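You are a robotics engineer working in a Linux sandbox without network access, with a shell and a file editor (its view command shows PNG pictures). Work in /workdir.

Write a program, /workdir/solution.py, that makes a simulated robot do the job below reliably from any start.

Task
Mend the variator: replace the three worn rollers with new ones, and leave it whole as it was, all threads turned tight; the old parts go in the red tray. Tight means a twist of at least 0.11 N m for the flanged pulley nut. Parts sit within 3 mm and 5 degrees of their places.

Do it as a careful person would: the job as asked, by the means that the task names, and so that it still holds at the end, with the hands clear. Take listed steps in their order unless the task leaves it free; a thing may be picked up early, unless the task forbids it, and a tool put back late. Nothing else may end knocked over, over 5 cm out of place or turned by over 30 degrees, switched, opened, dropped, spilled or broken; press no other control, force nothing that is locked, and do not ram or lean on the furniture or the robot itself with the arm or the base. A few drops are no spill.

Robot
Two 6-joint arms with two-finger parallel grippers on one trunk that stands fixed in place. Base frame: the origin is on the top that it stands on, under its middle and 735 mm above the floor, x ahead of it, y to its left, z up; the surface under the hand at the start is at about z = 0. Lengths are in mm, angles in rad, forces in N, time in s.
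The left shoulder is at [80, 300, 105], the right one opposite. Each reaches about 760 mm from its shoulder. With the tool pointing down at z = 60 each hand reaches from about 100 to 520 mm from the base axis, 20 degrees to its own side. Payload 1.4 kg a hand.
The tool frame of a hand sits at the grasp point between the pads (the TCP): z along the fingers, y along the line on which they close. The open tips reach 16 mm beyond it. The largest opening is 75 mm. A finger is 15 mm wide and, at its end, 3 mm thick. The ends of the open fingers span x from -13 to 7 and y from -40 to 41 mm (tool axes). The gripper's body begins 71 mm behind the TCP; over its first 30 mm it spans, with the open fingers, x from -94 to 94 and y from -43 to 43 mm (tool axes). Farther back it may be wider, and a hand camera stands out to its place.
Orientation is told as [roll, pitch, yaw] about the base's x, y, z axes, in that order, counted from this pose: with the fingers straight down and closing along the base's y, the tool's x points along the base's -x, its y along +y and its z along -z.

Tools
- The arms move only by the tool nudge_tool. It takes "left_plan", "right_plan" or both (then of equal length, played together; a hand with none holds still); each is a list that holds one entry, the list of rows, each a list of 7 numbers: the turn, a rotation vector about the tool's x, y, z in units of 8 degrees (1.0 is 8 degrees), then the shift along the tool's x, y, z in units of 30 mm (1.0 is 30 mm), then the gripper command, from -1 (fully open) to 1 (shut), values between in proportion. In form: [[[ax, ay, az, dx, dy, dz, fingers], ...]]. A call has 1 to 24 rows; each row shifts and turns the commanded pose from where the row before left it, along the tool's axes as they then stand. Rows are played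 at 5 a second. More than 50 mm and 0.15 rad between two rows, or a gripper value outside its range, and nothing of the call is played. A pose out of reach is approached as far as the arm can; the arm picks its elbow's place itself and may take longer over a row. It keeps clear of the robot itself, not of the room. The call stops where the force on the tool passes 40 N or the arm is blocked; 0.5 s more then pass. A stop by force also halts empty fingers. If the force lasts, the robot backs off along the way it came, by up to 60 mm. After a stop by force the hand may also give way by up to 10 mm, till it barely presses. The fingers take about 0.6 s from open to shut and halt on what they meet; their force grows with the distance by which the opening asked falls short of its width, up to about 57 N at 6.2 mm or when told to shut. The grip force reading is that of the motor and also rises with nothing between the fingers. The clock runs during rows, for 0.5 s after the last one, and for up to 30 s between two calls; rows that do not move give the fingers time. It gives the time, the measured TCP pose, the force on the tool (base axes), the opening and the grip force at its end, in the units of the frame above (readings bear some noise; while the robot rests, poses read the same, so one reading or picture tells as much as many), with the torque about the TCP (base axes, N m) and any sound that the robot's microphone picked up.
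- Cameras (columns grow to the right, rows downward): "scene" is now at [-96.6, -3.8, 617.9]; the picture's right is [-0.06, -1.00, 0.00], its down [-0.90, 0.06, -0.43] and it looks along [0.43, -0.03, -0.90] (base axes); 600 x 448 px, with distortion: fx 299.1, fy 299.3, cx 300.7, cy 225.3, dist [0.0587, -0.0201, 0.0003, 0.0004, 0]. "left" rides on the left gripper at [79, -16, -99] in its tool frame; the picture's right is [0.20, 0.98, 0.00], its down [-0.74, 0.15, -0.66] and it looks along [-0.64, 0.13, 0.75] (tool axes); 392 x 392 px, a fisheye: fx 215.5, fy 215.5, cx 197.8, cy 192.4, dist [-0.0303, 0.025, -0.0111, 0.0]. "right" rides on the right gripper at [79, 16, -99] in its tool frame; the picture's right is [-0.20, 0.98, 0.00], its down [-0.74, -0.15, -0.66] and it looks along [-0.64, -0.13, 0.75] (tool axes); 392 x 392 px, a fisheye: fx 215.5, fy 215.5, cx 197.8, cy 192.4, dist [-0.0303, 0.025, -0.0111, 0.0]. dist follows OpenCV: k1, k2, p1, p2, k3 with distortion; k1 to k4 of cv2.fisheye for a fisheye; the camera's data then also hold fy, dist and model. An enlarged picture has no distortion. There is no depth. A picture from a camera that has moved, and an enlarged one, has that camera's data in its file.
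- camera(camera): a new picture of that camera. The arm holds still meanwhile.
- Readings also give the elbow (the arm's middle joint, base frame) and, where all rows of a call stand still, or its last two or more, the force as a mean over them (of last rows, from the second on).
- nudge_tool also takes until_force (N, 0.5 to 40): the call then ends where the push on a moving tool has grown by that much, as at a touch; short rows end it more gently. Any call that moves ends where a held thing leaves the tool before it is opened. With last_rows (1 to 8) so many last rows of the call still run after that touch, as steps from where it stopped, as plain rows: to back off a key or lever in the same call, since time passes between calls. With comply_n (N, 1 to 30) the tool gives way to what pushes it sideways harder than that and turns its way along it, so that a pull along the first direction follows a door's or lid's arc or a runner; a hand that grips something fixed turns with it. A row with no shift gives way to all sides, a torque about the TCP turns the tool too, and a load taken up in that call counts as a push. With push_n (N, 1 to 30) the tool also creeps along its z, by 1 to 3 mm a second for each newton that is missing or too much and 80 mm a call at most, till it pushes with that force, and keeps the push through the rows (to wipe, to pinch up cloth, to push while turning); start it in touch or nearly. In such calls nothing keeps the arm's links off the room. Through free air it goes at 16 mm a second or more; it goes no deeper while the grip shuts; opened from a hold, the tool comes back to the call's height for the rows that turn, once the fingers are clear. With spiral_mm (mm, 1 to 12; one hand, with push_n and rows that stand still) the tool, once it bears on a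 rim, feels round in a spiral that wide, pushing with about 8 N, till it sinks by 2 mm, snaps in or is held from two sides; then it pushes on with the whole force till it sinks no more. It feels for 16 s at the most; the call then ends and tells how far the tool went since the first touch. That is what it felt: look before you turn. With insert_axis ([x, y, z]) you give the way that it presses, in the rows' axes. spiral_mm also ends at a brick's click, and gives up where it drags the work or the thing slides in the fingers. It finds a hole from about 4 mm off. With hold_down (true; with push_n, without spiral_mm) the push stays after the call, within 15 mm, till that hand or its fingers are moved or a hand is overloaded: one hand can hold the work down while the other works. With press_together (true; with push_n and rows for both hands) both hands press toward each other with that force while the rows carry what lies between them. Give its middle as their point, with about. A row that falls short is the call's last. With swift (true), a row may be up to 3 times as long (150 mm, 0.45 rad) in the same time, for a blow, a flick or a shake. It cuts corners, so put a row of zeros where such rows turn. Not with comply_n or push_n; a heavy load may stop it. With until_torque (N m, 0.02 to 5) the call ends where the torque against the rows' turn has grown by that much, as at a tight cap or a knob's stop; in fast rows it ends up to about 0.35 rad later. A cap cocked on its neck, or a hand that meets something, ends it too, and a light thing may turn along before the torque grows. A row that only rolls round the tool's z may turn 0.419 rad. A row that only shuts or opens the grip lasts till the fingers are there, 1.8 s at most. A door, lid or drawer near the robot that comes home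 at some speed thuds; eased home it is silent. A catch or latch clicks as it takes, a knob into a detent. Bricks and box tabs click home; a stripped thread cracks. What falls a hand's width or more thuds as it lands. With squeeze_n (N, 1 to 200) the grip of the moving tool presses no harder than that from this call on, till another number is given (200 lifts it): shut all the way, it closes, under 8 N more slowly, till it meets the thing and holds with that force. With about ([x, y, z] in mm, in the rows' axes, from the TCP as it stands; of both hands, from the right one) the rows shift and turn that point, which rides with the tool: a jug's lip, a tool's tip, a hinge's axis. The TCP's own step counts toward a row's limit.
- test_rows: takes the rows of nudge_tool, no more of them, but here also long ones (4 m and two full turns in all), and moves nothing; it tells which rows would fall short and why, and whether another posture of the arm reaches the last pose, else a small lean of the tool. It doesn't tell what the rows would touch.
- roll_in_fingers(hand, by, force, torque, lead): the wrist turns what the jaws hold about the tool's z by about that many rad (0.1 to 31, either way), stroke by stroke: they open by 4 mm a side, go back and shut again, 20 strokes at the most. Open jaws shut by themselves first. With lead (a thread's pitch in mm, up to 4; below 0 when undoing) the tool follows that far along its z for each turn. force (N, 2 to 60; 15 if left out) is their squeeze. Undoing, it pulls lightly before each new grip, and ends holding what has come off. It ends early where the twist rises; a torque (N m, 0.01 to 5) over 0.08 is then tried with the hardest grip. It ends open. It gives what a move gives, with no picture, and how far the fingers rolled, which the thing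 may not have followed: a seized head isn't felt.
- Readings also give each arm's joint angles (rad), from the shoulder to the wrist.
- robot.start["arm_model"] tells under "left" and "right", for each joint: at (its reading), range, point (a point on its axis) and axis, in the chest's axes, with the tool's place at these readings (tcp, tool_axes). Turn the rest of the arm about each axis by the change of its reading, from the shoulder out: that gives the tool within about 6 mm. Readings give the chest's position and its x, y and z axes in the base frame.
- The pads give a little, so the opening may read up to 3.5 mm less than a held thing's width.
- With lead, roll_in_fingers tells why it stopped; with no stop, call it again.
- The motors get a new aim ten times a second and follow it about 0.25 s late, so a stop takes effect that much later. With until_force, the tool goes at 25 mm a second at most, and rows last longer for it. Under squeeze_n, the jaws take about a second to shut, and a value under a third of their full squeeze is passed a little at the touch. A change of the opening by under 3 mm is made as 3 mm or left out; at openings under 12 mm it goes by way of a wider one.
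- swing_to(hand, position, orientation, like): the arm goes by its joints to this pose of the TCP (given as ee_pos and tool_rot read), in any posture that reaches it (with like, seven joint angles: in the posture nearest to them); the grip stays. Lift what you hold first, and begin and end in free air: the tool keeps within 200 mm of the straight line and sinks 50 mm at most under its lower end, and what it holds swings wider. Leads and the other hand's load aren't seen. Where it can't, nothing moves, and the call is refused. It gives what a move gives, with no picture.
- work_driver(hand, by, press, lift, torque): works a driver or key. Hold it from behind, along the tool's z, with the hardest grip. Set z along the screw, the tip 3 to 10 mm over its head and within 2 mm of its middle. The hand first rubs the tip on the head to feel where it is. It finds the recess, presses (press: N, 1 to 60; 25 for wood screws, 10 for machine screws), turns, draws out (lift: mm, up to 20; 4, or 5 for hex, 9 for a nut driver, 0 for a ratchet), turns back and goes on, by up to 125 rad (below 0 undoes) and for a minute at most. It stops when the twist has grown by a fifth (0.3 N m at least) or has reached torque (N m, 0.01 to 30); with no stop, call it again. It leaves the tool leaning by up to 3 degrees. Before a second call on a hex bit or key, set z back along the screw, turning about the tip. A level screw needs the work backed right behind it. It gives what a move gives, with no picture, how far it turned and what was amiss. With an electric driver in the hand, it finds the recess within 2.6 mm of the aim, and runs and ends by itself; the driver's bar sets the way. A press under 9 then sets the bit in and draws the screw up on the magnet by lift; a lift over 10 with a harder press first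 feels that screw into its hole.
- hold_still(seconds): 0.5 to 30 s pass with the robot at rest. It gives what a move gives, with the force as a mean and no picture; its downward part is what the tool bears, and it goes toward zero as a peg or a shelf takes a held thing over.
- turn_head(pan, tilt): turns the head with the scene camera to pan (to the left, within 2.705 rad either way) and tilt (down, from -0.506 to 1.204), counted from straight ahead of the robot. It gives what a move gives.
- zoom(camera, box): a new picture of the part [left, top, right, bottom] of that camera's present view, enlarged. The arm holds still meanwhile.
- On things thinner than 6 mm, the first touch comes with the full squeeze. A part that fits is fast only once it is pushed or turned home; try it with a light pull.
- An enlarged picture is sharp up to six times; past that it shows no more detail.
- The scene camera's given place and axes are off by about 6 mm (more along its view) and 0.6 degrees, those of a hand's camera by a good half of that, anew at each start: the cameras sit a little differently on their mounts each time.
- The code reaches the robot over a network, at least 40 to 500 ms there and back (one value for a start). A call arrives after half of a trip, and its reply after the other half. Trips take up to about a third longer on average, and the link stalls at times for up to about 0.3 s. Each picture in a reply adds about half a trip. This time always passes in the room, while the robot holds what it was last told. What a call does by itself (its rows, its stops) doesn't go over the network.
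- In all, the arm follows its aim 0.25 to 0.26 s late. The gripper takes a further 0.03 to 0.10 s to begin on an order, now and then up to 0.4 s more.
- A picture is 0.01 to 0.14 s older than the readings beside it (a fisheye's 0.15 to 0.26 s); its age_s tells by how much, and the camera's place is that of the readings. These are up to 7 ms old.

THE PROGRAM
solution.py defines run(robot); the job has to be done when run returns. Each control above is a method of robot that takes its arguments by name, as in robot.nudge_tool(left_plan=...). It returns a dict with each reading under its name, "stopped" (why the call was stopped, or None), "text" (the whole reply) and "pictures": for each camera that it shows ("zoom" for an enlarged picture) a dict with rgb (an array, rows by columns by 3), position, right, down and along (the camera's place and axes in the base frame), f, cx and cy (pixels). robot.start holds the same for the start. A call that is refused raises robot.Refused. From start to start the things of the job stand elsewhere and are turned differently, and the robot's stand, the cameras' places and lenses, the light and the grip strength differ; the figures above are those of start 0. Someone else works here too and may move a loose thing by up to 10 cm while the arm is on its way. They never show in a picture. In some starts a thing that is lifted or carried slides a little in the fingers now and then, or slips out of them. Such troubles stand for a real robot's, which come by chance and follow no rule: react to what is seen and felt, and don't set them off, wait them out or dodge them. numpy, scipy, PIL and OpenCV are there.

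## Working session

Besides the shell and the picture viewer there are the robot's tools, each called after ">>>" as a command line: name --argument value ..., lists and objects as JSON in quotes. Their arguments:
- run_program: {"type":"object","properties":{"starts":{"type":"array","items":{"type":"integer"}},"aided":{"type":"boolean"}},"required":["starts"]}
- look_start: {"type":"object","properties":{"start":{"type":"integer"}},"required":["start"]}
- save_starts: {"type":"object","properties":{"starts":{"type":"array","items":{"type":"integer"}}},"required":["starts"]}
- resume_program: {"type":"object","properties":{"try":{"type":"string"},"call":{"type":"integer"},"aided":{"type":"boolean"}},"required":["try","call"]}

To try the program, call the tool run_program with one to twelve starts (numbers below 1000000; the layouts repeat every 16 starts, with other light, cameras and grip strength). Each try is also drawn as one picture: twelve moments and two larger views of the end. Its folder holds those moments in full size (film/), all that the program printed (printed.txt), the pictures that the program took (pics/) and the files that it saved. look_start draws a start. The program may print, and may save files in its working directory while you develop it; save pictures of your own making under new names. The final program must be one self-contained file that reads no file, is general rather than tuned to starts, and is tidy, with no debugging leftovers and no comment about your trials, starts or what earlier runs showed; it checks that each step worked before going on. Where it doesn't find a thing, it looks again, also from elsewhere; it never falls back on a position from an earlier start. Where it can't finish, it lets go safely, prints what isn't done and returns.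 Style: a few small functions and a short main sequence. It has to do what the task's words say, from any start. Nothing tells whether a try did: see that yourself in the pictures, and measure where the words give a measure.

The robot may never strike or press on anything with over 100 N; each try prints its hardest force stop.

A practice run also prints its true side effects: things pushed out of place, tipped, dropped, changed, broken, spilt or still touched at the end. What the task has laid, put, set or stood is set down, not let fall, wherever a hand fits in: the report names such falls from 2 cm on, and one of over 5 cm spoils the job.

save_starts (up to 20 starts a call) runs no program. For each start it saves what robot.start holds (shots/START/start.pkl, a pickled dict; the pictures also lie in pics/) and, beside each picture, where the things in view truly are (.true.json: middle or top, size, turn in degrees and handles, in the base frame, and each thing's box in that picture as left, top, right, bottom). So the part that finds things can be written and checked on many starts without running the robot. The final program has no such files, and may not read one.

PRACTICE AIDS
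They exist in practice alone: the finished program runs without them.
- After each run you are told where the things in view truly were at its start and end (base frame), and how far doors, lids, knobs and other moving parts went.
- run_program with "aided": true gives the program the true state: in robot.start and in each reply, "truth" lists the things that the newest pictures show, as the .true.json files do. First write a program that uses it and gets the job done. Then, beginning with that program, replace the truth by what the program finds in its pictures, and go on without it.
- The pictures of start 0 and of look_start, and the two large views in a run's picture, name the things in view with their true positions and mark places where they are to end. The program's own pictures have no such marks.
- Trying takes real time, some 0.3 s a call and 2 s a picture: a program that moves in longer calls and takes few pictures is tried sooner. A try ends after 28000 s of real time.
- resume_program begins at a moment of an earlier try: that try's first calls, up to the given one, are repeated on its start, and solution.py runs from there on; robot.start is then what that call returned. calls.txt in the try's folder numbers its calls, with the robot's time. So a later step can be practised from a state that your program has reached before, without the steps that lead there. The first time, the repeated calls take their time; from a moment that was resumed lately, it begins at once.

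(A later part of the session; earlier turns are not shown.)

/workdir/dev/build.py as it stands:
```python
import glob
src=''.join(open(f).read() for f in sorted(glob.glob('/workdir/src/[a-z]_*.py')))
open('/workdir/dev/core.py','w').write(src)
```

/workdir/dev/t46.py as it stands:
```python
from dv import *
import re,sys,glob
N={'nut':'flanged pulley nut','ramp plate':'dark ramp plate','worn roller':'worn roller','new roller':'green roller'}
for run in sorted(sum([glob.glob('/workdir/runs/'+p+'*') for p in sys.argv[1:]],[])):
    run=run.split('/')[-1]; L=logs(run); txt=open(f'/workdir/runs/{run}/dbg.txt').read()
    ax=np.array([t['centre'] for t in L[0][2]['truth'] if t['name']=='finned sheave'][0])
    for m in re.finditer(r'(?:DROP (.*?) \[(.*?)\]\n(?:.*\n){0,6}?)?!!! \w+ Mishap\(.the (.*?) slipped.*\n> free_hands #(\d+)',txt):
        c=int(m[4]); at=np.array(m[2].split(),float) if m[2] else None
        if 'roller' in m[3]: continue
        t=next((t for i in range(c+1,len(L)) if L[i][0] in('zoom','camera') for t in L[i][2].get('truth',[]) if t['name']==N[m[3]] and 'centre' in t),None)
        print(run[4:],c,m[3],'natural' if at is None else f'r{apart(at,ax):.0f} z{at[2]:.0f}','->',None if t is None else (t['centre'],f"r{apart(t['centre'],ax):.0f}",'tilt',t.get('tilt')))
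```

View /workdir/pics/a.png

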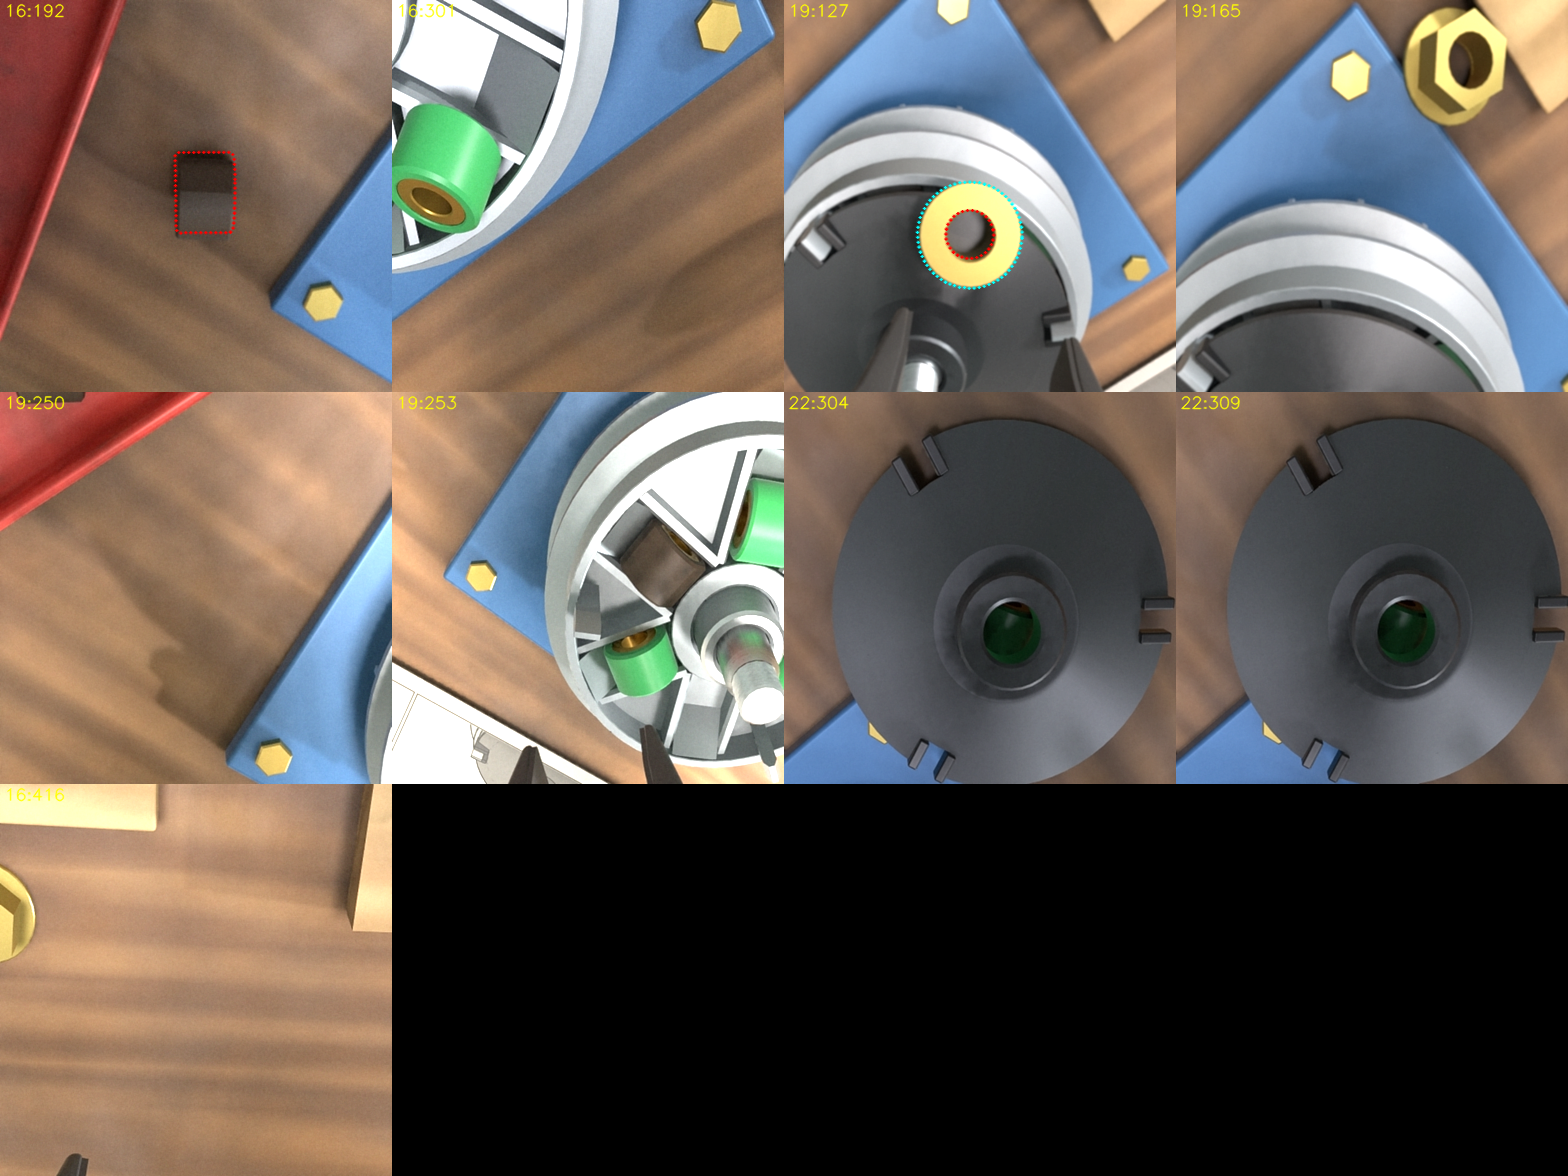

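```bash
cd /workdir; python3 dev/build.py; cp dev/dropsol.py solution.py
```

```text
(no output)
```

>>> run_program --starts '[41,42,43,44,46,56]' --aided true

```text
start 41: the program ran to its end; ended at 1194 s after 527 calls; force stops 0; side effects: none; picture: runs/029_start41/film.png
truly, at the start (base frame, mm): finned sheave middle [225.0, 30.0, 33.0], turned -90.0 degrees; sliding sheave middle [225.0, 30.0, 67.0], turned -90.0 degrees; green roller middle [320.0, 115.0, 10.0], turned 18.0 degrees; green roller middle [253.0, 269.0, 8.0], turned 23.0 degrees; green roller middle [75.0, 16.0, 10.0], turned -168.0 degrees; dark ramp plate middle [224.0, 30.0, 89.0], turned -90.0 degrees; flanged pulley nut middle [225.0, 30.0, 108.0], turned -90.0 degrees; red tray top [281.0, -165.0, 4.0], turned -117.0 degrees; new spark plug middle [310.0, 310.0, 39.0], turned -90.0 degrees; red plug boot middle [312.0, 360.0, 40.0], turned 0.0 degrees; tall head nut middle [320.0, 410.0, 32.0], turned -90.0 degrees; thick head washer middle [235.0, 310.0, 27.0], turned -90.0 degrees; tall head nut middle [275.0, 410.0, 32.0], turned -90.0 degrees; thick head washer middle [235.0, 360.0, 27.0], turned -90.0 degrees; tall head nut middle [320.0, 460.0, 32.0], turned -90.0 degrees; wooden peg board middle [250.0, 385.0, 15.0], turned -90.0 degrees
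truly, at the end (base frame, mm): finned sheave middle [225.0, 30.0, 33.0], turned -90.0 degrees; sliding sheave middle [225.0, 30.0, 67.0], turned -90.0 degrees; green roller middle [320.0, 115.0, 10.0], turned 18.0 degrees; green roller middle [253.0, 269.0, 8.0], turned 22.0 degrees; green roller middle [75.0, 16.0, 10.0], turned -168.0 degrees; dark ramp plate middle [225.0, 30.0, 89.0], turned -90.0 degrees; flanged pulley nut middle [225.0, 30.0, 108.0], turned 0.0 degrees; red tray top [281.0, -165.0, 4.0], turned -117.0 degrees; new spark plug middle [313.0, 312.0, 39.0], turned -89.0 degrees; red plug boot middle [314.0, 362.0, 40.0], turned 1.0 degrees; tall head nut middle [322.0, 412.0, 32.0], turned -89.0 degrees; tall head nut middle [277.0, 412.0, 32.0], turned -89.0 degrees; thick head washer middle [238.0, 311.0, 27.0], turned -89.0 degrees; thick head washer middle [237.0, 361.0, 27.0], turned -89.0 degrees; tall head nut middle [321.0, 462.0, 32.0], turned -89.0 degrees; wooden peg board middle [252.0, 387.0, 15.0], turned -89.0 degrees
A try failed: the nut slipped out of the left hand.
A try failed: the ramp plate slipped out of the left hand.
A try failed: the ramp plate was not found.
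A try failed: the ramp plate slipped out of the left hand.
A try failed: the ramp plate slipped out of the left hand.
A try failed: the ramp plate slipped out of the left hand.
A try failed: the nut slipped out of the left hand.
A try failed: the nut slipped out of the left hand.
The variator is mended.

start 42: the program ran to its end; ended at 455 s after 202 calls; force stops 0; side effects: ramp plate is still touched; picture: runs/029_start42/film.png
truly, at the start (base frame, mm): finned sheave middle [275.0, 30.0, 33.0], turned -90.0 degrees; sliding sheave middle [275.0, 30.0, 67.0], turned -90.0 degrees; green roller middle [158.0, 59.0, 10.0], turned 0.0 degrees; green roller middle [145.0, -33.0, 10.0], turned -20.0 degrees; green roller middle [151.0, 107.0, 10.0], turned 2.0 degrees; dark ramp plate middle [274.0, 30.0, 89.0], turned -90.0 degrees; flanged pulley nut middle [275.0, 30.0, 108.0], turned -90.0 degrees; red tray top [245.0, -122.0, 4.0], turned -97.0 degrees; new spark plug middle [360.0, 310.0, 39.0], turned -90.0 degrees; red plug boot middle [362.0, 360.0, 40.0], turned 0.0 degrees; thick head washer middle [285.0, 310.0, 27.0], turned -90.0 degrees; tall head nut middle [370.0, 410.0, 32.0], turned -90.0 degrees; thick head washer middle [285.0, 360.0, 27.0], turned -90.0 degrees; tall head nut middle [325.0, 410.0, 32.0], turned -90.0 degrees; wooden peg board middle [300.0, 385.0, 15.0], turned -90.0 degrees; thick head washer middle [285.0, 410.0, 27.0], turned -90.0 degrees
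truly, at the end (base frame, mm): finned sheave middle [275.0, 30.0, 33.0], turned -90.0 degrees; steel boss middle [275.0, 30.0, 65.0], turned -90.0 degrees; sliding sheave middle [275.0, 30.0, 67.0], turned -90.0 degrees; green roller middle [158.0, 59.0, 10.0], turned 0.0 degrees; green roller middle [300.0, 16.0, 70.0], turned -30.0 degrees; green roller middle [145.0, -33.0, 10.0], turned -20.0 degrees; green roller middle [151.0, 107.0, 10.0], turned 2.0 degrees; green roller middle [250.0, 15.0, 70.0], turned -150.0 degrees; dark ramp plate middle [244.0, -366.0, 143.0], turned 42.0 degrees; flanged pulley nut middle [182.0, 144.0, 7.0], turned 25.0 degrees; worn roller middle [275.0, 1.0, 70.0], turned -90.0 degrees; worn roller middle [301.0, 45.0, 70.0], turned 30.0 degrees; red tray top [245.0, -122.0, 4.0], turned -97.0 degrees; red tray middle [245.0, -122.0, 14.0], turned -97.0 degrees; variator leaflet middle [566.0, 72.0, 133.0], turned -85.0 degrees
A try failed: the nut slipped out of the left hand.
A try failed: the ramp plate slipped out of the left hand.
A try failed: the left hand did not get where it should.
A try failed: the left arm came too near the robot itself.
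A try failed: the left hand did not get where it should.
A try failed: the left arm came too near the robot itself.
A try failed: the left hand did not get where it should.
A try failed: the left hand did not get where it should.
Stopped: too many tries failed. Not done: take the ramp plate off, put the ramp plate on, screw the nut tight.

start 43: the program ran to its end; ended at 659 s after 298 calls; force stops 0; side effects: none; picture: runs/029_start43/film.png
truly, at the start (base frame, mm): finned sheave middle [275.0, -20.0, 33.0], turned -90.0 degrees; sliding sheave middle [275.0, -20.0, 67.0], turned -90.0 degrees; green roller middle [146.0, -40.0, 10.0], turned 50.0 degrees; green roller middle [368.0, 55.0, 10.0], turned -156.0 degrees; green roller middle [93.0, 138.0, 10.0], turned -99.0 degrees; dark ramp plate middle [274.0, -20.0, 89.0], turned -90.0 degrees; flanged pulley nut middle [275.0, -20.0, 108.0], turned -90.0 degrees; red tray top [210.0, -217.0, 4.0], turned -108.0 degrees; red plug boot middle [362.0, 310.0, 40.0], turned 0.0 degrees; new spark plug middle [360.0, 260.0, 39.0], turned -90.0 degrees; tall head nut middle [370.0, 360.0, 32.0], turned -90.0 degrees; tall head nut middle [325.0, 360.0, 32.0], turned -90.0 degrees; thick head washer middle [285.0, 310.0, 27.0], turned -90.0 degrees; tall head nut middle [370.0, 410.0, 32.0], turned -90.0 degrees; thick head washer middle [285.0, 260.0, 27.0], turned -90.0 degrees; wooden peg board middle [300.0, 335.0, 15.0], turned -90.0 degrees
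truly, at the end (base frame, mm): 
A try failed: the nut slipped out of the right hand.
A try failed: the ramp plate slipped out of the right hand.
A try failed: the left hand did not get where it should.
A try failed: the left hand did not get where it should.
A try failed: the left hand did not get where it should.
A try failed: the left hand did not get where it should.
A try failed: the left hand did not get where it should.
A try failed: the left fingers shut to 11.1 mm, not 2.2.
Stopped: too many tries failed. Not done: take the ramp plate off, put the ramp plate on, screw the nut tight.

start 44: the program ran to its end; ended at 1021 s after 466 calls; force stops 0; side effects: none; picture: runs/029_start44/film.png
truly, at the start (base frame, mm): finned sheave middle [225.0, 30.0, 33.0], turned -90.0 degrees; sliding sheave middle [225.0, 30.0, 67.0], turned -90.0 degrees; green roller middle [160.0, 253.0, 8.0], turned -138.0 degrees; green roller middle [292.0, 194.0, 20.0], turned 86.0 degrees; green roller middle [72.0, 132.0, 10.0], turned -138.0 degrees; dark ramp plate middle [224.0, 30.0, 89.0], turned -90.0 degrees; flanged pulley nut middle [225.0, 30.0, 108.0], turned -90.0 degrees; red tray top [282.0, -141.0, 4.0], turned -91.0 degrees; new spark plug middle [310.0, 310.0, 39.0], turned -90.0 degrees; red plug boot middle [312.0, 360.0, 40.0], turned 0.0 degrees; tall head nut middle [320.0, 410.0, 32.0], turned -90.0 degrees; thick head washer middle [235.0, 310.0, 27.0], turned -90.0 degrees; tall head nut middle [275.0, 410.0, 32.0], turned -90.0 degrees; thick head washer middle [235.0, 360.0, 27.0], turned -90.0 degrees; tall head nut middle [320.0, 460.0, 32.0], turned -90.0 degrees; wooden peg board middle [250.0, 385.0, 15.0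], turned -90.0 degrees
truly, at the end (base frame, mm): finned sheave middle [225.0, 30.0, 33.0], turned -90.0 degrees; sliding sheave middle [225.0, 30.0, 67.0], turned -90.0 degrees; green roller middle [160.0, 253.0, 8.0], turned -138.0 degrees; green roller middle [292.0, 194.0, 20.0], turned 86.0 degrees; green roller middle [72.0, 132.0, 10.0], turned -138.0 degrees; dark ramp plate middle [224.0, 30.0, 89.0], turned -90.0 degrees; flanged pulley nut middle [225.0, 30.0, 108.0], turned 2.0 degrees; red tray top [282.0, -142.0, 4.0], turned -91.0 degrees; new spark plug middle [310.0, 310.0, 39.0], turned -90.0 degrees; red plug boot middle [312.0, 360.0, 40.0], turned 0.0 degrees; tall head nut middle [320.0, 410.0, 32.0], turned -90.0 degrees; thick head washer middle [235.0, 310.0, 27.0], turned -90.0 degrees; tall head nut middle [275.0, 410.0, 32.0], turned -90.0 degrees; thick head washer middle [235.0, 360.0, 27.0], turned -90.0 degrees; tall head nut middle [320.0, 460.0, 32.0], turned -90.0 degrees; wooden roller cradle middle [251.0, 193.0, 8.0], turned -102.0 degrees
A try failed: the nut slipped out of the left hand.
A try failed: the ramp plate slipped out of the left hand.
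A try failed: the ramp plate slipped out of the left hand.
A try failed: the nut slipped out of the left hand.
A try failed: the nut slipped out of the left hand.
The variator is mended.

start 46: the program ran to its end; ended at 400 s after 192 calls; force stops 0; side effects: none; picture: runs/029_start46/film.png
truly, at the start (base frame, mm): finned sheave middle [225.0, -70.0, 33.0], turned -90.0 degrees; sliding sheave middle [225.0, -70.0, 67.0], turned -90.0 degrees; green roller middle [84.0, 17.0, 10.0], turned 18.0 degrees; green roller middle [362.0, -60.0, 10.0], turned 73.0 degrees; green roller middle [112.0, 100.0, 10.0], turned -42.0 degrees; dark ramp plate middle [224.0, -70.0, 89.0], turned -90.0 degrees; flanged pulley nut middle [225.0, -70.0, 108.0], turned -90.0 degrees; red tray top [272.0, -224.0, 4.0], turned -88.0 degrees; tall head nut middle [320.0, 310.0, 32.0], turned -90.0 degrees; red plug boot middle [312.0, 260.0, 40.0], turned 0.0 degrees; tall head nut middle [320.0, 360.0, 32.0], turned -90.0 degrees; new spark plug middle [310.0, 210.0, 39.0], turned -90.0 degrees; tall head nut middle [275.0, 310.0, 32.0], turned -90.0 degrees; tall head nut middle [275.0, 360.0, 32.0], turned -90.0 degrees; wooden peg board middle [250.0, 285.0, 15.0], turned -90.0 degrees; red tray middle [272.0, -224.0, 14.0], turned -88.0 degrees
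truly, at the end (base frame, mm): finned sheave middle [225.0, -70.0, 33.0], turned -90.0 degrees; steel boss middle [225.0, -70.0, 65.0], turned -90.0 degrees; sliding sheave middle [225.0, -70.0, 67.0], turned -90.0 degrees; green roller middle [84.0, 17.0, 10.0], turned 18.0 degrees; green roller middle [250.0, -85.0, 70.0], turned -30.0 degrees; green roller middle [362.0, -60.0, 10.0], turned 73.0 degrees; green roller middle [225.0, -40.0, 70.0], turned 90.0 degrees; green roller middle [112.0, 100.0, 10.0], turned -42.0 degrees; green roller middle [200.0, -85.0, 70.0], turned -150.0 degrees; dark ramp plate middle [62.0, -130.0, 12.0], turned -161.0 degrees; flanged pulley nut middle [231.0, -157.0, 11.0], turned 5.0 degrees; worn roller middle [225.0, -99.0, 70.0], turned -90.0 degrees; worn roller middle [250.0, -55.0, 70.0], turned 30.0 degrees; worn roller middle [200.0, -55.0, 70.0], turned 150.0 degrees; red tray top [272.0, -224.0, 4.0], turned -87.0 degrees; tall head nut middle [320.0, 310.0, 32.0], turned -90.0 degrees
A try failed: the nut slipped out of the right hand.
A try failed: the ramp plate slipped out of the right hand.
A try failed: the ramp plate is out of reach.
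A try failed: the ramp plate is out of reach.
A try failed: the ramp plate is out of reach.
A try failed: the ramp plate is out of reach.
A try failed: the ramp plate is out of reach.
A try failed: the ramp plate is out of reach.
Stopped: too many tries failed. Not done: take the ramp plate off, put the ramp plate on, screw the nut tight.

start 56: the program ran to its end; ended at 664 s after 305 calls; force stops 0; side effects: none; picture: runs/029_start56/film.png
truly, at the start (base frame, mm): finned sheave middle [275.0, -120.0, 33.0], turned -90.0 degrees; sliding sheave middle [275.0, -120.0, 67.0], turned -90.0 degrees; green roller middle [141.0, -72.0, 10.0], turned 62.0 degrees; green roller middle [114.0, 107.0, 10.0], turned 85.0 degrees; green roller middle [380.0, 7.0, 10.0], turned -154.0 degrees; dark ramp plate middle [274.0, -120.0, 89.0], turned -90.0 degrees; flanged pulley nut middle [275.0, -120.0, 108.0], turned -90.0 degrees; red tray top [302.0, -310.0, 4.0], turned -116.0 degrees; tall head nut middle [370.0, 310.0, 32.0], turned -90.0 degrees; tall head nut middle [370.0, 260.0, 32.0], turned -90.0 degrees; tall head nut middle [325.0, 310.0, 32.0], turned -90.0 degrees; tall head nut middle [325.0, 260.0, 32.0], turned -90.0 degrees; red plug boot middle [362.0, 210.0, 40.0], turned 0.0 degrees; thick head washer middle [285.0, 310.0, 27.0], turned -90.0 degrees; thick head washer middle [285.0, 260.0, 27.0], turned -90.0 degrees; red tray middle [302.0, -310.0, 14.0], turned -116.0 degrees
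truly, at the end (base frame, mm): finned sheave middle [275.0, -120.0, 33.0], turned -90.0 degrees; steel boss middle [274.0, -120.0, 65.0], turned -89.0 degrees; sliding sheave middle [274.0, -120.0, 67.0], turned -89.0 degrees; green roller middle [159.0, -45.0, 10.0], turned -123.0 degrees; green roller middle [300.0, -135.0, 70.0], turned -28.0 degrees; green roller middle [114.0, 107.0, 10.0], turned 85.0 degrees; green roller middle [273.0, -90.0, 70.0], turned 92.0 degrees; green roller middle [380.0, 7.0, 10.0], turned -154.0 degrees; green roller middle [249.0, -136.0, 70.0], turned -149.0 degrees; dark ramp plate middle [348.0, -116.0, 47.0], turned -94.0 degrees; flanged pulley nut middle [219.0, -225.0, 11.0], turned -163.0 degrees; worn roller middle [274.0, -149.0, 70.0], turned -89.0 degrees; worn roller middle [299.0, -104.0, 70.0], turned 32.0 degrees; worn roller middle [248.0, -106.0, 70.0], turned 152.0 degrees; red tray top [302.0, -310.0, 4.0], turned -116.0 degrees; tall head nut middle [370.0, 310.0, 32.0], turned -90.0 degrees
A try failed: the nut slipped out of the right hand.
A try failed: the ramp plate slipped out of the right hand.
A try failed: the ramp plate slipped out of the right hand.
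A try failed: the ramp plate slipped out of the right hand.
A try failed: the ramp plate was not found.
A try failed: the ramp plate was not found.
A try failed: the ramp plate was not found.
A try failed: the ramp plate was not found.
A try failed: the ramp plate was not found.
Stopped: too many tries failed. Not done: put the ramp plate on, screw the nut tight.
```

```bash
cd /workdir; python3 dev/t46.py 029 2>&1 | head -40 | cut -c1-200; grep -v "^      #\|sight #" runs/029_start42/dbg.txt | tail -75 | cut -c1-190
```

```text
start41 113 nut r191 z131 -> ([316.0, 200.0, 7.0], 'r193', 'tilt', 0)
start41 149 ramp plate r26 z124 -> ([196.0, 83.0, 57.0], 'r60', 'tilt', 68)
start41 237 ramp plate natural -> ([86.0, 125.0, 12.0], 'r168', 'tilt', 0)
start41 258 ramp plate r169 z58 -> ([84.0, 124.0, 12.0], 'r169', 'tilt', 0)
start41 283 ramp plate r3 z122 -> ([225.0, 30.0, 89.0], 'r0', 'tilt', 0)
start41 320 nut r133 z134 -> ([345.0, 153.0, 12.0], 'r172', 'tilt', 99)
start41 349 nut r185 z142 -> ([272.0, 273.0, 11.0], 'r248', 'tilt', 107)
start42 115 nut r149 z133 -> ([182.0, 144.0, 7.0], 'r147', 'tilt', 0)
start42 150 ramp plate r34 z124 -> ([87.0, 40.0, 12.0], 'r188', 'tilt', 180)
start43 108 nut r30 z134 -> ([308.0, -155.0, 7.0], 'r139', 'tilt', 0)
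start43 140 ramp plate r33 z118 -> ([136.0, -73.0, 12.0], 'r149', 'tilt', 180)
start44 114 nut r139 z131 -> ([288.0, 113.0, 12.0], 'r104', 'tilt', 22)
start44 150 ramp plate r67 z121 -> ([176.0, -63.0, 27.0], 'r105', 'tilt', 21)
start44 216 ramp plate r9 z127 -> ([224.0, 30.0, 89.0], 'r1', 'tilt', 0)
start44 255 nut r107 z133 -> ([288.0, 120.0, 13.0], 'r110', 'tilt', 33)
start44 321 nut r212 z137 -> ([359.0, 197.0, 7.0], 'r214', 'tilt', 0)
start46 106 nut r75 z131 -> ([231.0, -157.0, 11.0], 'r87', 'tilt', 107)
start46 137 ramp plate r54 z123 -> ([62.0, -130.0, 12.0], 'r174', 'tilt', 180)
start56 98 nut r62 z131 -> ([219.0, -225.0, 11.0], 'r119', 'tilt', 108)
start56 130 ramp plate r149 z123 -> ([142.0, -60.0, 20.0], 'r146', 'tilt', 11)
start56 184 ramp plate r98 z127 -> ([179.0, -112.0, 28.0], 'r96', 'tilt', 22)
start56 206 ramp plate r8 z127 -> ([348.0, -116.0, 47.0], 'r73', 'tilt', 63)
> set_aside #145
    spot ramp plate #146 met 0.55 at [277.   35.9 106.2] z [ 0.02 -0.    1.  ] yaw -59.8 shift [-1.  -0.7  0.1  0.3 -0.4  1.2]
    held [ 1.3  -0.16 30.39] z [-0.01 -0.   -1.  ]
    allows True l [ 73. 119.  15.] [  0.   0. -40.] open 42.0
> look_down #147
DROP ramp plate [247.  50. 124.]
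!!! take_off_plate Mishap('the ramp plate slipped out of the left hand') 
> free_hands #150
> take_off_plate #153
> read_channels #153
  = {'new': [0, 2, 4], 'worn': [1, 3, 5], 'none': []} posts -60.0 wood [-0.48 -0.05  4.57]
> clear_away ramp plate #154
> seek ramp plate #154
    spots ramp plate #155 [[118, 42, 12]]
> inspect ramp plate #155
> look_down #155
    spots ramp plate #158 [[60, 26, 12]]
    identify ramp plate #158 at [60. 26. 12.] -> [91.  44.4 24.6] z [-0.02  0.02 -1.  ]
  inspect = [90.96 44.4  24.56] z [-0.02  0.02 -1.  ] yaw -97.7
  seek = [90.96 44.4  24.56] z [-0.02  0.02 -1.  ] yaw -97.7
> pick ramp plate #158
> rim_grips #158
    allows False r [91.  6. 22.] [49.  0.  0.] open 36
    allows True l [91. 82. 22.] [-49.   0.  -0.] open 36
    spot ramp plate #171 met 0.64 at [88.4 42.1 18.1] z [-0.02  0.02 -1.  ] yaw -97.7 shift [-2.5 -2.3 -6.5  0.3  0.  -0.1]
    go  (2,) miss [ 0.62 -0.03  1.13 -0.09 -0.12 -0.1 ]
    spot ramp plate #174 met 0.55 at [88.8 41.9 18.2] z [-0.01 -0.   -1.  ] yaw -99.6 shift [ 0.4 -0.2  0.1 -1.2 -0.2 -1.8]
    go  (1.2,) miss [ 0.39 -0.85 -0.94 -0.43  0.13 -0.34]
!!! take_off_plate Mishap('the left hand did not get where it should') 
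> free_hands #177
> set_aside #177
> turn_over #177
> look_down #177
    allows True l [ 300. -279.   22.] [-49.   0.  23.] open 30
!!! free_hands Mishap('the left arm came too near the robot itself') 
> free_hands #182
> set_aside #182
> turn_over #182
> look_down #182
    allows True l [ 253. -251.   22.] [-49.   0. -12.] open 30
!!! free_hands Mishap('the left hand did not get where it should') 
> free_hands #186
> set_aside #186
> turn_over #186
> look_down #186
    allows True l [ 253. -251.   22.] [-49.   0. -12.] open 30
!!! free_hands Mishap('the left arm came too near the robot itself') 
> free_hands #191
> set_aside #191
> turn_over #191
> look_down #191
!!! free_hands Mishap('the left hand did not get where it should') 
> free_hands #192
> set_aside #192
> turn_over #192
> look_down #192
    allows True l [ 253. -251.   22.] [-49.   0. -12.] open 30
!!! free_hands Mishap('the left hand did not get where it should') 
> free_hands #196
> set_aside #196
> turn_over #196
> look_down #196
!!! free_hands Mishap('the left hand did not get where it should') 
> free_hands #197
> set_aside #197
> turn_over #197
> look_down #197
!!! free_hands Mishap('the left hand did not get where it should') 
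> free_hands #198
> set_aside #198
> turn_over #198
> look_down #198
    allows True l [ 253. -251.   22.] [-49.   0. -12.] open 30
!!! free_hands Mishap('the left hand did not get where it should') 
cpu 28.009912734
```

View /workdir/runs/029_start42/film.png

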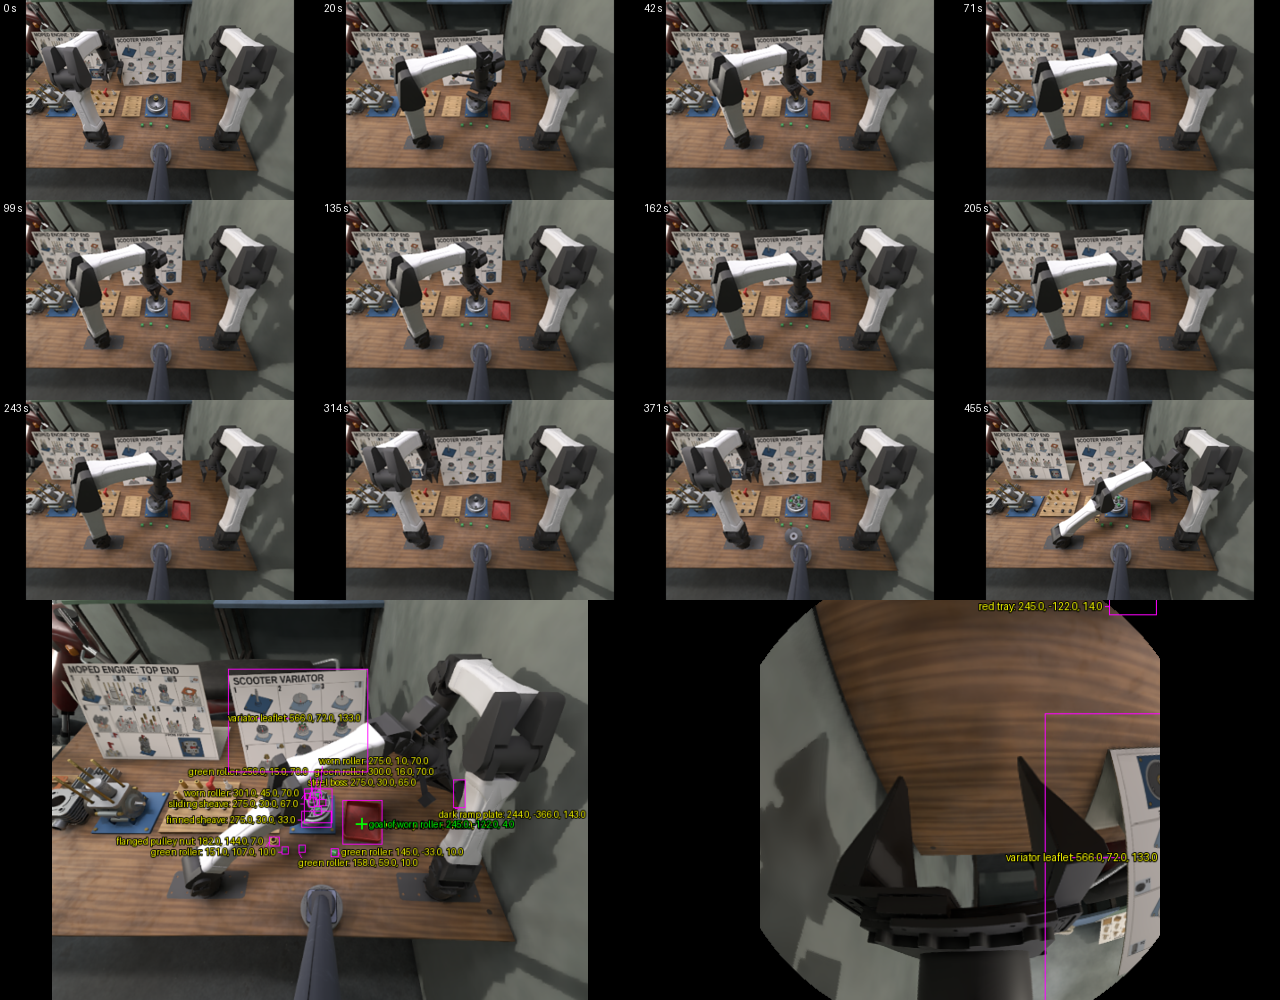

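```bash
cd /workdir; grep -v "^      #\|sight #" runs/029_start43/dbg.txt | sed -n '/DROP ramp/,$p' | grep -v "^> \|  = {" | cut -c1-170 | head -90
```

```text
DROP ramp plate [246. -36. 118.]
!!! take_off_plate Mishap('the ramp plate slipped out of the right hand') 
    spots ramp plate #145 [[170, -76, 12]]
    spots ramp plate #148 [[142, -42, 12]]
    identify ramp plate #148 at [142. -42.  12.] -> [140.6 -71.1  23.5] z [-0.01  0.02 -1.  ]
  inspect = [140.6  -71.14  23.52] z [-0.01  0.02 -1.  ] yaw 152.6
  seek = [140.6  -71.14  23.52] z [-0.01  0.02 -1.  ] yaw 152.6
    allows True l [141. -33.  21.] [ 49.   0. 180.] open 36
    spot ramp plate #160 met 0.65 at [141.  -72.6  24.8] z [ 0.   -0.01 -1.  ] yaw 152.0 shift [ 0.4 -1.4  1.2 -1.8 -0.9 -0.6]
    go  (2,) miss [ 0.48 -1.12  2.24 -0.46  0.08 -0.01]
    spot ramp plate #162 met 0.58 at [141.6 -71.9  25.2] z [ 0.   -0.01 -1.  ] yaw 151.9 shift [ 0.6  0.7  0.5  0.   0.  -0.1]
    go  (1.2,) miss [ 0.39  0.42 -0.47  0.3   0.19 -0.24]
!!! take_off_plate Mishap('the left hand did not get where it should') 
    allows False l [150.  23.  22.] [ 49.   0. 163.] open 30
    allows False l [149.  36.  22.] [ 49.   0. 164.] open 30
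    allows False l [150.  11.  22.] [ 49.   0. 163.] open 30
    allows False l [160.  24.  22.] [ 49.   0. 165.] open 30
    allows False l [159.  36.  22.] [ 49.   0. 166.] open 30
    allows False l [160.  12.  22.] [ 49.   0. 165.] open 30
    allows False l [159.  48.  22.] [ 49.   0. 166.] open 30
    allows True l [127.  72.  22.] [  49.    0. -164.] open 30
    lower True miss [-1.27  1.6   0.01 -0.09  0.1   0.32]
    spots ramp plate #178 [[186, -22, 12]]
    spots ramp plate #181 [[233, -46, 64], [184, -16, 12]]
    identify ramp plate #181 at [184. -16.  12.] -> [153.1 -21.3  21.6] z [ 0.01  0.07 -1.  ]
  inspect = [153.11 -21.25  21.65] z [ 0.01  0.07 -1.  ] yaw -76.6
  seek = [153.11 -21.25  21.65] z [ 0.01  0.07 -1.  ] yaw -76.6
    allows True l [143.  16.  19.] [-49.   0.  15.] open 36
    spot ramp plate #186 met 0.72 at [152.3 -23.1  23.3] z [-0.01  0.01 -1.  ] yaw -75.6 shift [-0.8 -1.9  1.7 -3.4  1.2  1.1]
    go  (2,) miss [ 0.99 -0.9   1.89  0.01 -0.39 -0.26]
    spot ramp plate #188 met 0.70 at [151.7 -22.9  23.6] z [-0.01  0.01 -1.  ] yaw -75.9 shift [-0.6  0.2  0.3  0.   0.1 -0.3]
    go  (1.2,) miss [ 0.42 -0.11 -0.25  0.06  0.51 -0.03]
!!! take_off_plate Mishap('the left hand did not get where it should') 
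    allows True l [116.  84.  22.] [-49.   0.  15.] open 30
    lower True miss [ 0.07  0.51 -0.07 -0.33 -0.09 -0.09]
    spots ramp plate #204 [[172, -6, 12]]
    spots ramp plate #207 [[136, 24, 12]]
    identify ramp plate #207 at [136.  24.  12.] -> [142.7  -5.3  23.1] z [-0.    0.01 -1.  ]
  inspect = [142.75  -5.35  23.12] z [-0.    0.01 -1.  ] yaw 67.7
  seek = [142.75  -5.35  23.12] z [-0.    0.01 -1.  ] yaw 67.7
    allows True l [133.  31.  20.] [  49.    0. -165.] open 36
    spot ramp plate #213 met 0.62 at [142.7  -8.3  25. ] z [ 0.    0.01 -1.  ] yaw 69.0 shift [-0.  -2.9  1.9  0.1 -0.5  1.3]
    go  (2,) miss [-0.35  0.19 -0.57  0.1   0.   -0.05]
    spot ramp plate #215 met 0.57 at [143.   -8.1  25.1] z [ 0.    0.01 -1.  ] yaw 70.0 shift [ 0.3  0.1  0.1 -0.   0.   1. ]
    go  (1.2,) miss [ 0.53 -0.65  0.4  -0.41 -0.01  0.25]
!!! take_off_plate Mishap('the left hand did not get where it should') 
    allows False l [149.  36.  22.] [ 49.   0. 164.] open 30
    allows False l [150.  23.  22.] [ 49.   0. 163.] open 30
    allows False l [150.  11.  22.] [ 49.   0. 163.] open 30
    allows True l [126.  83.  22.] [  49.   -0. -163.] open 30
    lower True miss [ 1.05  1.91  0.01 -0.09  0.14 -0.1 ]
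    spots ramp plate #231 [[184, 28, 12]]
    spots ramp plate #234 [[184, 30, 12]]
    identify ramp plate #234 at [184.  30.  12.] -> [151.9  26.8  22.4] z [ 0.03  0.04 -1.  ]
  inspect = [151.94  26.8   22.41] z [ 0.03  0.04 -1.  ] yaw -45.6
  seek = [151.94  26.8   22.41] z [ 0.03  0.04 -1.  ] yaw -45.6
    allows True l [142.  64.  19.] [-49.   0.  15.] open 36
    spot ramp plate #239 met 0.82 at [151.8  24.8  23. ] z [-0.01  0.01 -1.  ] yaw -43.4 shift [-0.1 -2.   0.6 -1.6  2.   2.2]
    go  (2,) miss [ 1.2   0.58  1.13 -0.05 -0.45  0.34]
    spot ramp plate #241 met 0.82 at [150.3  24.6  23.3] z [-0.01  0.01 -1.  ] yaw -43.8 shift [-1.5 -0.2  0.2 -0.   0.2 -0.4]
    go  (1.2,) miss [-0.22 -0.49  0.22  0.07 -0.05 -0.12]
!!! take_off_plate Mishap('the left hand did not get where it should') 
    allows True l [116.  84.  22.] [-49.   0.  15.] open 30
    lower True miss [-0.49 -0.14  2.23 -0.36  0.03 -0.37]
    spots ramp plate #257 [[156, 24, 12]]
    spots ramp plate #260 [[118, 52, 12]]
    identify ramp plate #260 at [118.  52.  12.] -> [126.4  23.3  23.9] z [ 0.02  0.01 -1.  ]
  inspect = [126.39  23.3   23.9 ] z [ 0.02  0.01 -1.  ] yaw -43.9
  seek = [126.39  23.3   23.9 ] z [ 0.02  0.01 -1.  ] yaw -43.9
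    allows True l [117.  60.  21.] [-49.   0.  15.] open 36
    spot ramp plate #265 met 0.73 at [124.9  20.8  23.2] z [-0. -0. -1.] yaw -41.0 shift [-1.5 -2.5 -0.7 -0.8  1.1  2.9]
    go  (2,) miss [ 0.15 -0.82  0.99 -0.73 -0.19  0.21]
    spot ramp plate #267 met 0.72 at [125.3  20.3  22.9] z [-0.01  0.01 -1.  ] yaw -40.3 shift [ 0.5 -0.4 -0.3  0.8  0.7  0.7]
    go  (1.2,) miss [ 0.32  0.36  0.02  0.32  0.25 -0.01]
!!! take_off_plate Mishap('the left hand did not get where it should') 
    allows True l [116.  84.  22.] [-49.   0.  15.] open 30
    lower True miss [ 0.02  1.42  0.01 -0.25  0.06 -0.09]
    spots ramp plate #282 [[160, 36, 12]]
    spots ramp plate #285 [[136, 58, 12]]
    identify ramp plate #285 at [136.  58.  12.] -> [130.   28.6  23.3] z [ 0.02  0.01 -1.  ]
  inspect = [129.98  28.58  23.25] z [ 0.02  0.01 -1.  ] yaw -9.5
  seek = [129.98  28.58  23.25] z [ 0.02  0.01 -1.  ] yaw -9.5
    allows True l [120.  65.  20.] [  49.    0. -165.] open 36
    spot ramp plate #291 met 0.77 at [130.4  24.4  23.9] z [ 0.01  0.02 -1.  ] yaw -8.8 shift [ 0.4 -4.2  0.7  0.3  0.4  0.7]
    go  (2,) miss [ 0.89 -1.44  1.3  -0.51  0.23  0.15]
    spot ramp plate #293 met 0.75 at [129.7  24.6  25.2] z [ 0.01  0.01 -1.  ] yaw -8.9 shift [-0.7  0.3  1.3 -0.2  0.  -0.2]
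    go  (1.2,) miss [-0.49 -0.29  0.65 -0.18  0.14 -0.5 ]
   !! take the left fingers shut to 11.1 mm, not 2.2
!!! take_off_plate Mishap('the left fingers shut to 11.1 mm, not 2.2') 
cpu 58.370601719
```

```bash
cd /workdir; grep -v "^      #\|sight #" runs/029_start56/dbg.txt | tac | sed -n '1,/DROP ramp/p' | tac | grep -v "^> \|  = {" | cut -c1-170 | head -50; sed -n 1,200p dev/dv.py | head -120
```

```text
DROP ramp plate [ 278. -127.  127.]
!!! put_on_plate Mishap('the ramp plate slipped out of the right hand') 
    spots ramp plate #211 []
    spots ramp plate #212 []
    spots ramp plate #214 []
    spots ramp plate #216 []
    spots ramp plate #218 []
    spots ramp plate #228 []
    spots ramp plate #230 []
    spots ramp plate #232 []
!!! put_on_plate Mishap('the ramp plate was not found') 
    spots ramp plate #236 []
    spots ramp plate #237 []
    spots ramp plate #239 []
    spots ramp plate #241 []
    spots ramp plate #243 []
    spots ramp plate #246 []
    spots ramp plate #248 []
    spots ramp plate #250 []
!!! put_on_plate Mishap('the ramp plate was not found') 
    spots ramp plate #254 []
    spots ramp plate #255 []
    spots ramp plate #257 []
    spots ramp plate #259 []
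    spots ramp plate #261 []
    spots ramp plate #264 []
    spots ramp plate #266 []
    spots ramp plate #268 []
!!! put_on_plate Mishap('the ramp plate was not found') 
    spots ramp plate #272 []
    spots ramp plate #273 []
    spots ramp plate #275 []
    spots ramp plate #277 []
    spots ramp plate #279 []
    spots ramp plate #282 []
    spots ramp plate #284 []
    spots ramp plate #286 []
!!! put_on_plate Mishap('the ramp plate was not found') 
    spots ramp plate #290 []
    spots ramp plate #291 []
    spots ramp plate #293 []
    spots ramp plate #295 []
    spots ramp plate #297 []
    spots ramp plate #300 []
    spots ramp plate #302 []
    spots ramp plate #304 []
!!! put_on_plate Mishap('the ramp plate was not found') 
cpu 56.371741381
"""dev helpers on top of core"""
from core import *
import pickle
np.set_printoptions(precision=2,suppress=True,linewidth=200)
def logs(run): return pickle.load(open(f'/workdir/runs/{run}/log.pkl','rb'))
def readpose(r,side): return pose(r[side+'_ee_pos'],Rotation.from_euler('xyz',r[side+'_tool_rot']).as_matrix()@DOWN)
def zooms(run):
    last=None
    for i,(n,kw,r) in enumerate(logs(run)):
        if 'left_ee_pos' in r: last=r
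        if n=='zoom': yield i,kw,r['pictures']['zoom'],last
def overlay(rgb,v,items,sc=2,gain=1.):
    im=cv2.resize(np.clip(rgb*float(gain),0,255).astype(np.uint8),None,fx=sc,fy=sc,interpolation=cv2.INTER_CUBIC)
    k=0
    for shape,T in items:
        for P,n,c,s in v.outline(shape,T):
            col=[(255,0,0),(0,255,255),(255,255,0),(255,0,255)][k%4]; k+=1
            for u in (v.project(P)+.5)*sc-.5: cv2.circle(im,(int(round(u[0]*4)),int(round(u[1]*4))),4,col,-1,cv2.LINE_AA,2)
    return im
def tile(ims,cols,out='/workdir/pics/a.png'):
    h=max(i.shape[0] for i in ims);w=max(i.shape[1] for i in ims)
    W=np.zeros((h*((len(ims)+cols-1)//cols),w*min(cols,len(ims)),3),np.uint8)
    for k,i in enumerate(ims):
        if i.ndim==2: i=np.dstack([i]*3)
        W[k//cols*h:k//cols*h+i.shape[0],k%cols*w:k%cols*w+i.shape[1]]=i
    cv2.imwrite(out,W[...,::-1])
def six(s): return np.r_[s[:3],np.degrees(s[3:])]
class Rec:
    def __init__(s,robot): s._r=robot; s.start=robot.start; s.Refused=robot.Refused; s.log=[('start',{},robot.start)]
    def __getattr__(s,n):
        f=getattr(s._r,n)
        def g(**kw):
            r=f(**kw); s.log.append((n,kw,r)); return r
        return g
    def save(s): pickle.dump(s.log,open('log.pkl','wb'))
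LOG=[]
def say(*a):
    if not LOG: LOG.append(open('dbg.txt','w'))
    print(*a,file=LOG[0],flush=True)
def show(h,tag='',ref=None):
    r=h.reply; T=h.pose; tip=place(T,[0,0,TIP])-(0 if ref is None else ref[:3,3])
    say(tag,'t',r['time'],'tip',tip,'rpy',np.degrees(Rotation.from_matrix(T[:3,:3]@DOWN).as_euler('xyz')),'F',h.tell('ft_force'),'T',h.tell('ft_torque'),'w',h.opening,h.tell('grip_force'),'q4,6',h.joints[[3,5]],r['stopped'] or '')
def truth(r,name): return [t for t in r['truth'] if name in t['name']]
def extra(r):
    return [l for l in r['text'].split('\n') if not l.startswith(('left_','right_','chest','head pan','time','left joints','right joints','truth'))]
class Resume(Rec):
    """answers the first n calls from an earlier log, then goes live"""
    def __init__(s,robot,run,n):
        s._r=robot; s.Refused=getattr(robot,'Refused',ValueError); s.old=logs(run); s.start=s.old[0][2]; s.log=[s.old[0]]; s.n=n
    def __getattr__(s,n):
        def g(**kw):
            i=len(s.log)
            if i<=s.n:
                m,k,r=s.old[i]; assert m==n,(i,m,n); kw=k
            else: r=getattr(s._r,n)(**kw)
            s.log.append((n,kw,r)); return r
        return g
def views(run):
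    out={}
    for v in pickle.load(open(f'/workdir/runs/{run}/views.pkl','rb')):
        w=View(dict(rgb=v.rgb,f=v.f,cx=v.middle[0],cy=v.middle[1]),v.camera,v.covers); w.rgb=v.rgb; out[v.call]=w
    return out
def rect(v,T,half,z=0,res=0.15,gain=1.,ticks=10):
    """picture laid on the plane z of frame T; x up, y left"""
    n=int(2*half/res); a=half-np.arange(n)*res
    X,Y=np.meshgrid(a,a,indexing='ij'); u=v.project(place(T,np.dstack([X,Y,X*0+z]))).astype(np.float32)
    im=np.clip(cv2.remap(v.rgb,u[...,0],u[...,1],cv2.INTER_CUBIC)*float(gain),0,255).astype(np.uint8)
    if ticks:
        for x in np.arange(-(half//ticks)*ticks,half,ticks):
            for y in np.arange(-(half//ticks)*ticks,half,ticks): cv2.circle(im,(int(round((half-y)/res)),int(round((half-x)/res))),1,(255,0,0) if x and y else (0,255,255),-1)
    return im
class Shot:
    """a saved start as a robot whose zooms are cut from the one scene picture"""
    def __init__(s,k):
        import json,glob
        s.start=pickle.load(open(f'/workdir/shots/{k}/start.pkl','rb')); s.Refused=ValueError
        tr=json.load(open(glob.glob(f'/workdir/shots/{k}/pics/*scene.true.json')[0])); s.truth=tr if isinstance(tr,list) else tr['things']
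    def camera(s,camera): return s.start
    def zoom(s,camera,box):
        p=s.start['pictures'][camera]; K=np.array([[p['f'],0,p['cx']],[0,p['fy'],p['cy']],[0,0,1]]); z=600/(box[2]-box[0])
        N=np.array([[p['f']*z,0,(p['cx']-box[0]+.5)*z-.5],[0,p['f']*z,(p['cy']-box[1]+.5)*z-.5],[0,0,1]])
        m=cv2.initUndistortRectifyMap(K,np.array(p['dist'],float),None,N,(600,448),cv2.CV_32FC1)
        return dict(pictures=dict(zoom=dict(p,rgb=cv2.remap(p['rgb'],*m,cv2.INTER_CUBIC),f=N[0,0],cx=N[0,2],cy=N[1,2])))
import core,traceback,time as _time
VIEWS=[]
def trace(robot):
    """logs what the hands do; keeps all views"""
    H=core.Hand
    def wrapm(cls,name,after):
        old=getattr(cls,name)
        def f(s,*a,**k):
            try: r=old(s,*a,**k)
            except core.Mishap as e: say('   !!',name,e); raise
            after(s,r,a,k); return r
        setattr(cls,name,f)
    n=lambda: len(robot.log)-1
    def state(h):
        T=h.pose; return f"#{n()} t{h.reply['time']:.0f} {h.side[0]} tip{place(T,[0,0,TIP]).round(1)} rpy{np.degrees(Rotation.from_matrix(T[:3,:3]@DOWN).as_euler('xyz')).round(1)} F{h.tell('ft_force').round(0)} Tz{h.tell('ft_torque')[2]} w{h.opening} {h.reply['stopped'] or ''}"
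    c0=H.call
    def call(s,name,**k):
        try: return c0(s,name,**k)
        finally:
            snd=[l for l in s.reply['text'].split('\n') if 'sound' in l.lower() or 'heard' in l.lower()]
            say('     ',state(s),len(list(k.values())[0][0]) if name=='nudge_tool' else name,{a:b for a,b in k.items() if 'plan' not in a} or '',snd or '')
    H.call=call
    wrapm(H,'go',lambda s,r,a,k: say('    go',k or '',a[1:] or '','miss',six(s.miss)))
    f0=core.View.find; MET=[0]
    def find(s,*a,**k):
        r=f0(s,*a,**k); MET[0]=r[2]; return r
    core.View.find=find
    wrapm(H,'spot',lambda s,r,a,k: say(f'    spot {a[0].name} #{n()} met {MET[0]:.2f}',*(['None'] if r is None else ['at',r[:3,3].round(1),'z',r[:3,2],'yaw %.1f'%np.degrees(heading(r[:3,0])),'shift',six(step_to(a[1][0],r)).round(1)])))
    wrapm(H,'measure_held',lambda s,r,a,k: say('    held',s.held[:3,3],'z',s.held[:3,2]))
    wrapm(core.Bench,'spots',lambda s,r,a,k: say(f'    spots {a[0].name} #{n()}',[p.round().astype(int).tolist() for p in r]))
    i1=core.identify
    def identify(b,view,part,at):
        r=i1(b,view,part,at); say(f'    identify {part.name} #{view.call} at',at.round(),*(['None'] if r is None else ['->',r[:3,3].round(1),'z',r[:3,2]])); return r
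    core.identify=identify
    s0=H.sight
    def sight(s,*a,**k):
        b=s.pose; r=s0(s,*a,**k); say(f'    sight #{n()} met {MET[0]:.2f} jump',six(step_to(b@pose([0,0,TIP]),s.pose@pose([0,0,TIP])))); return r
```

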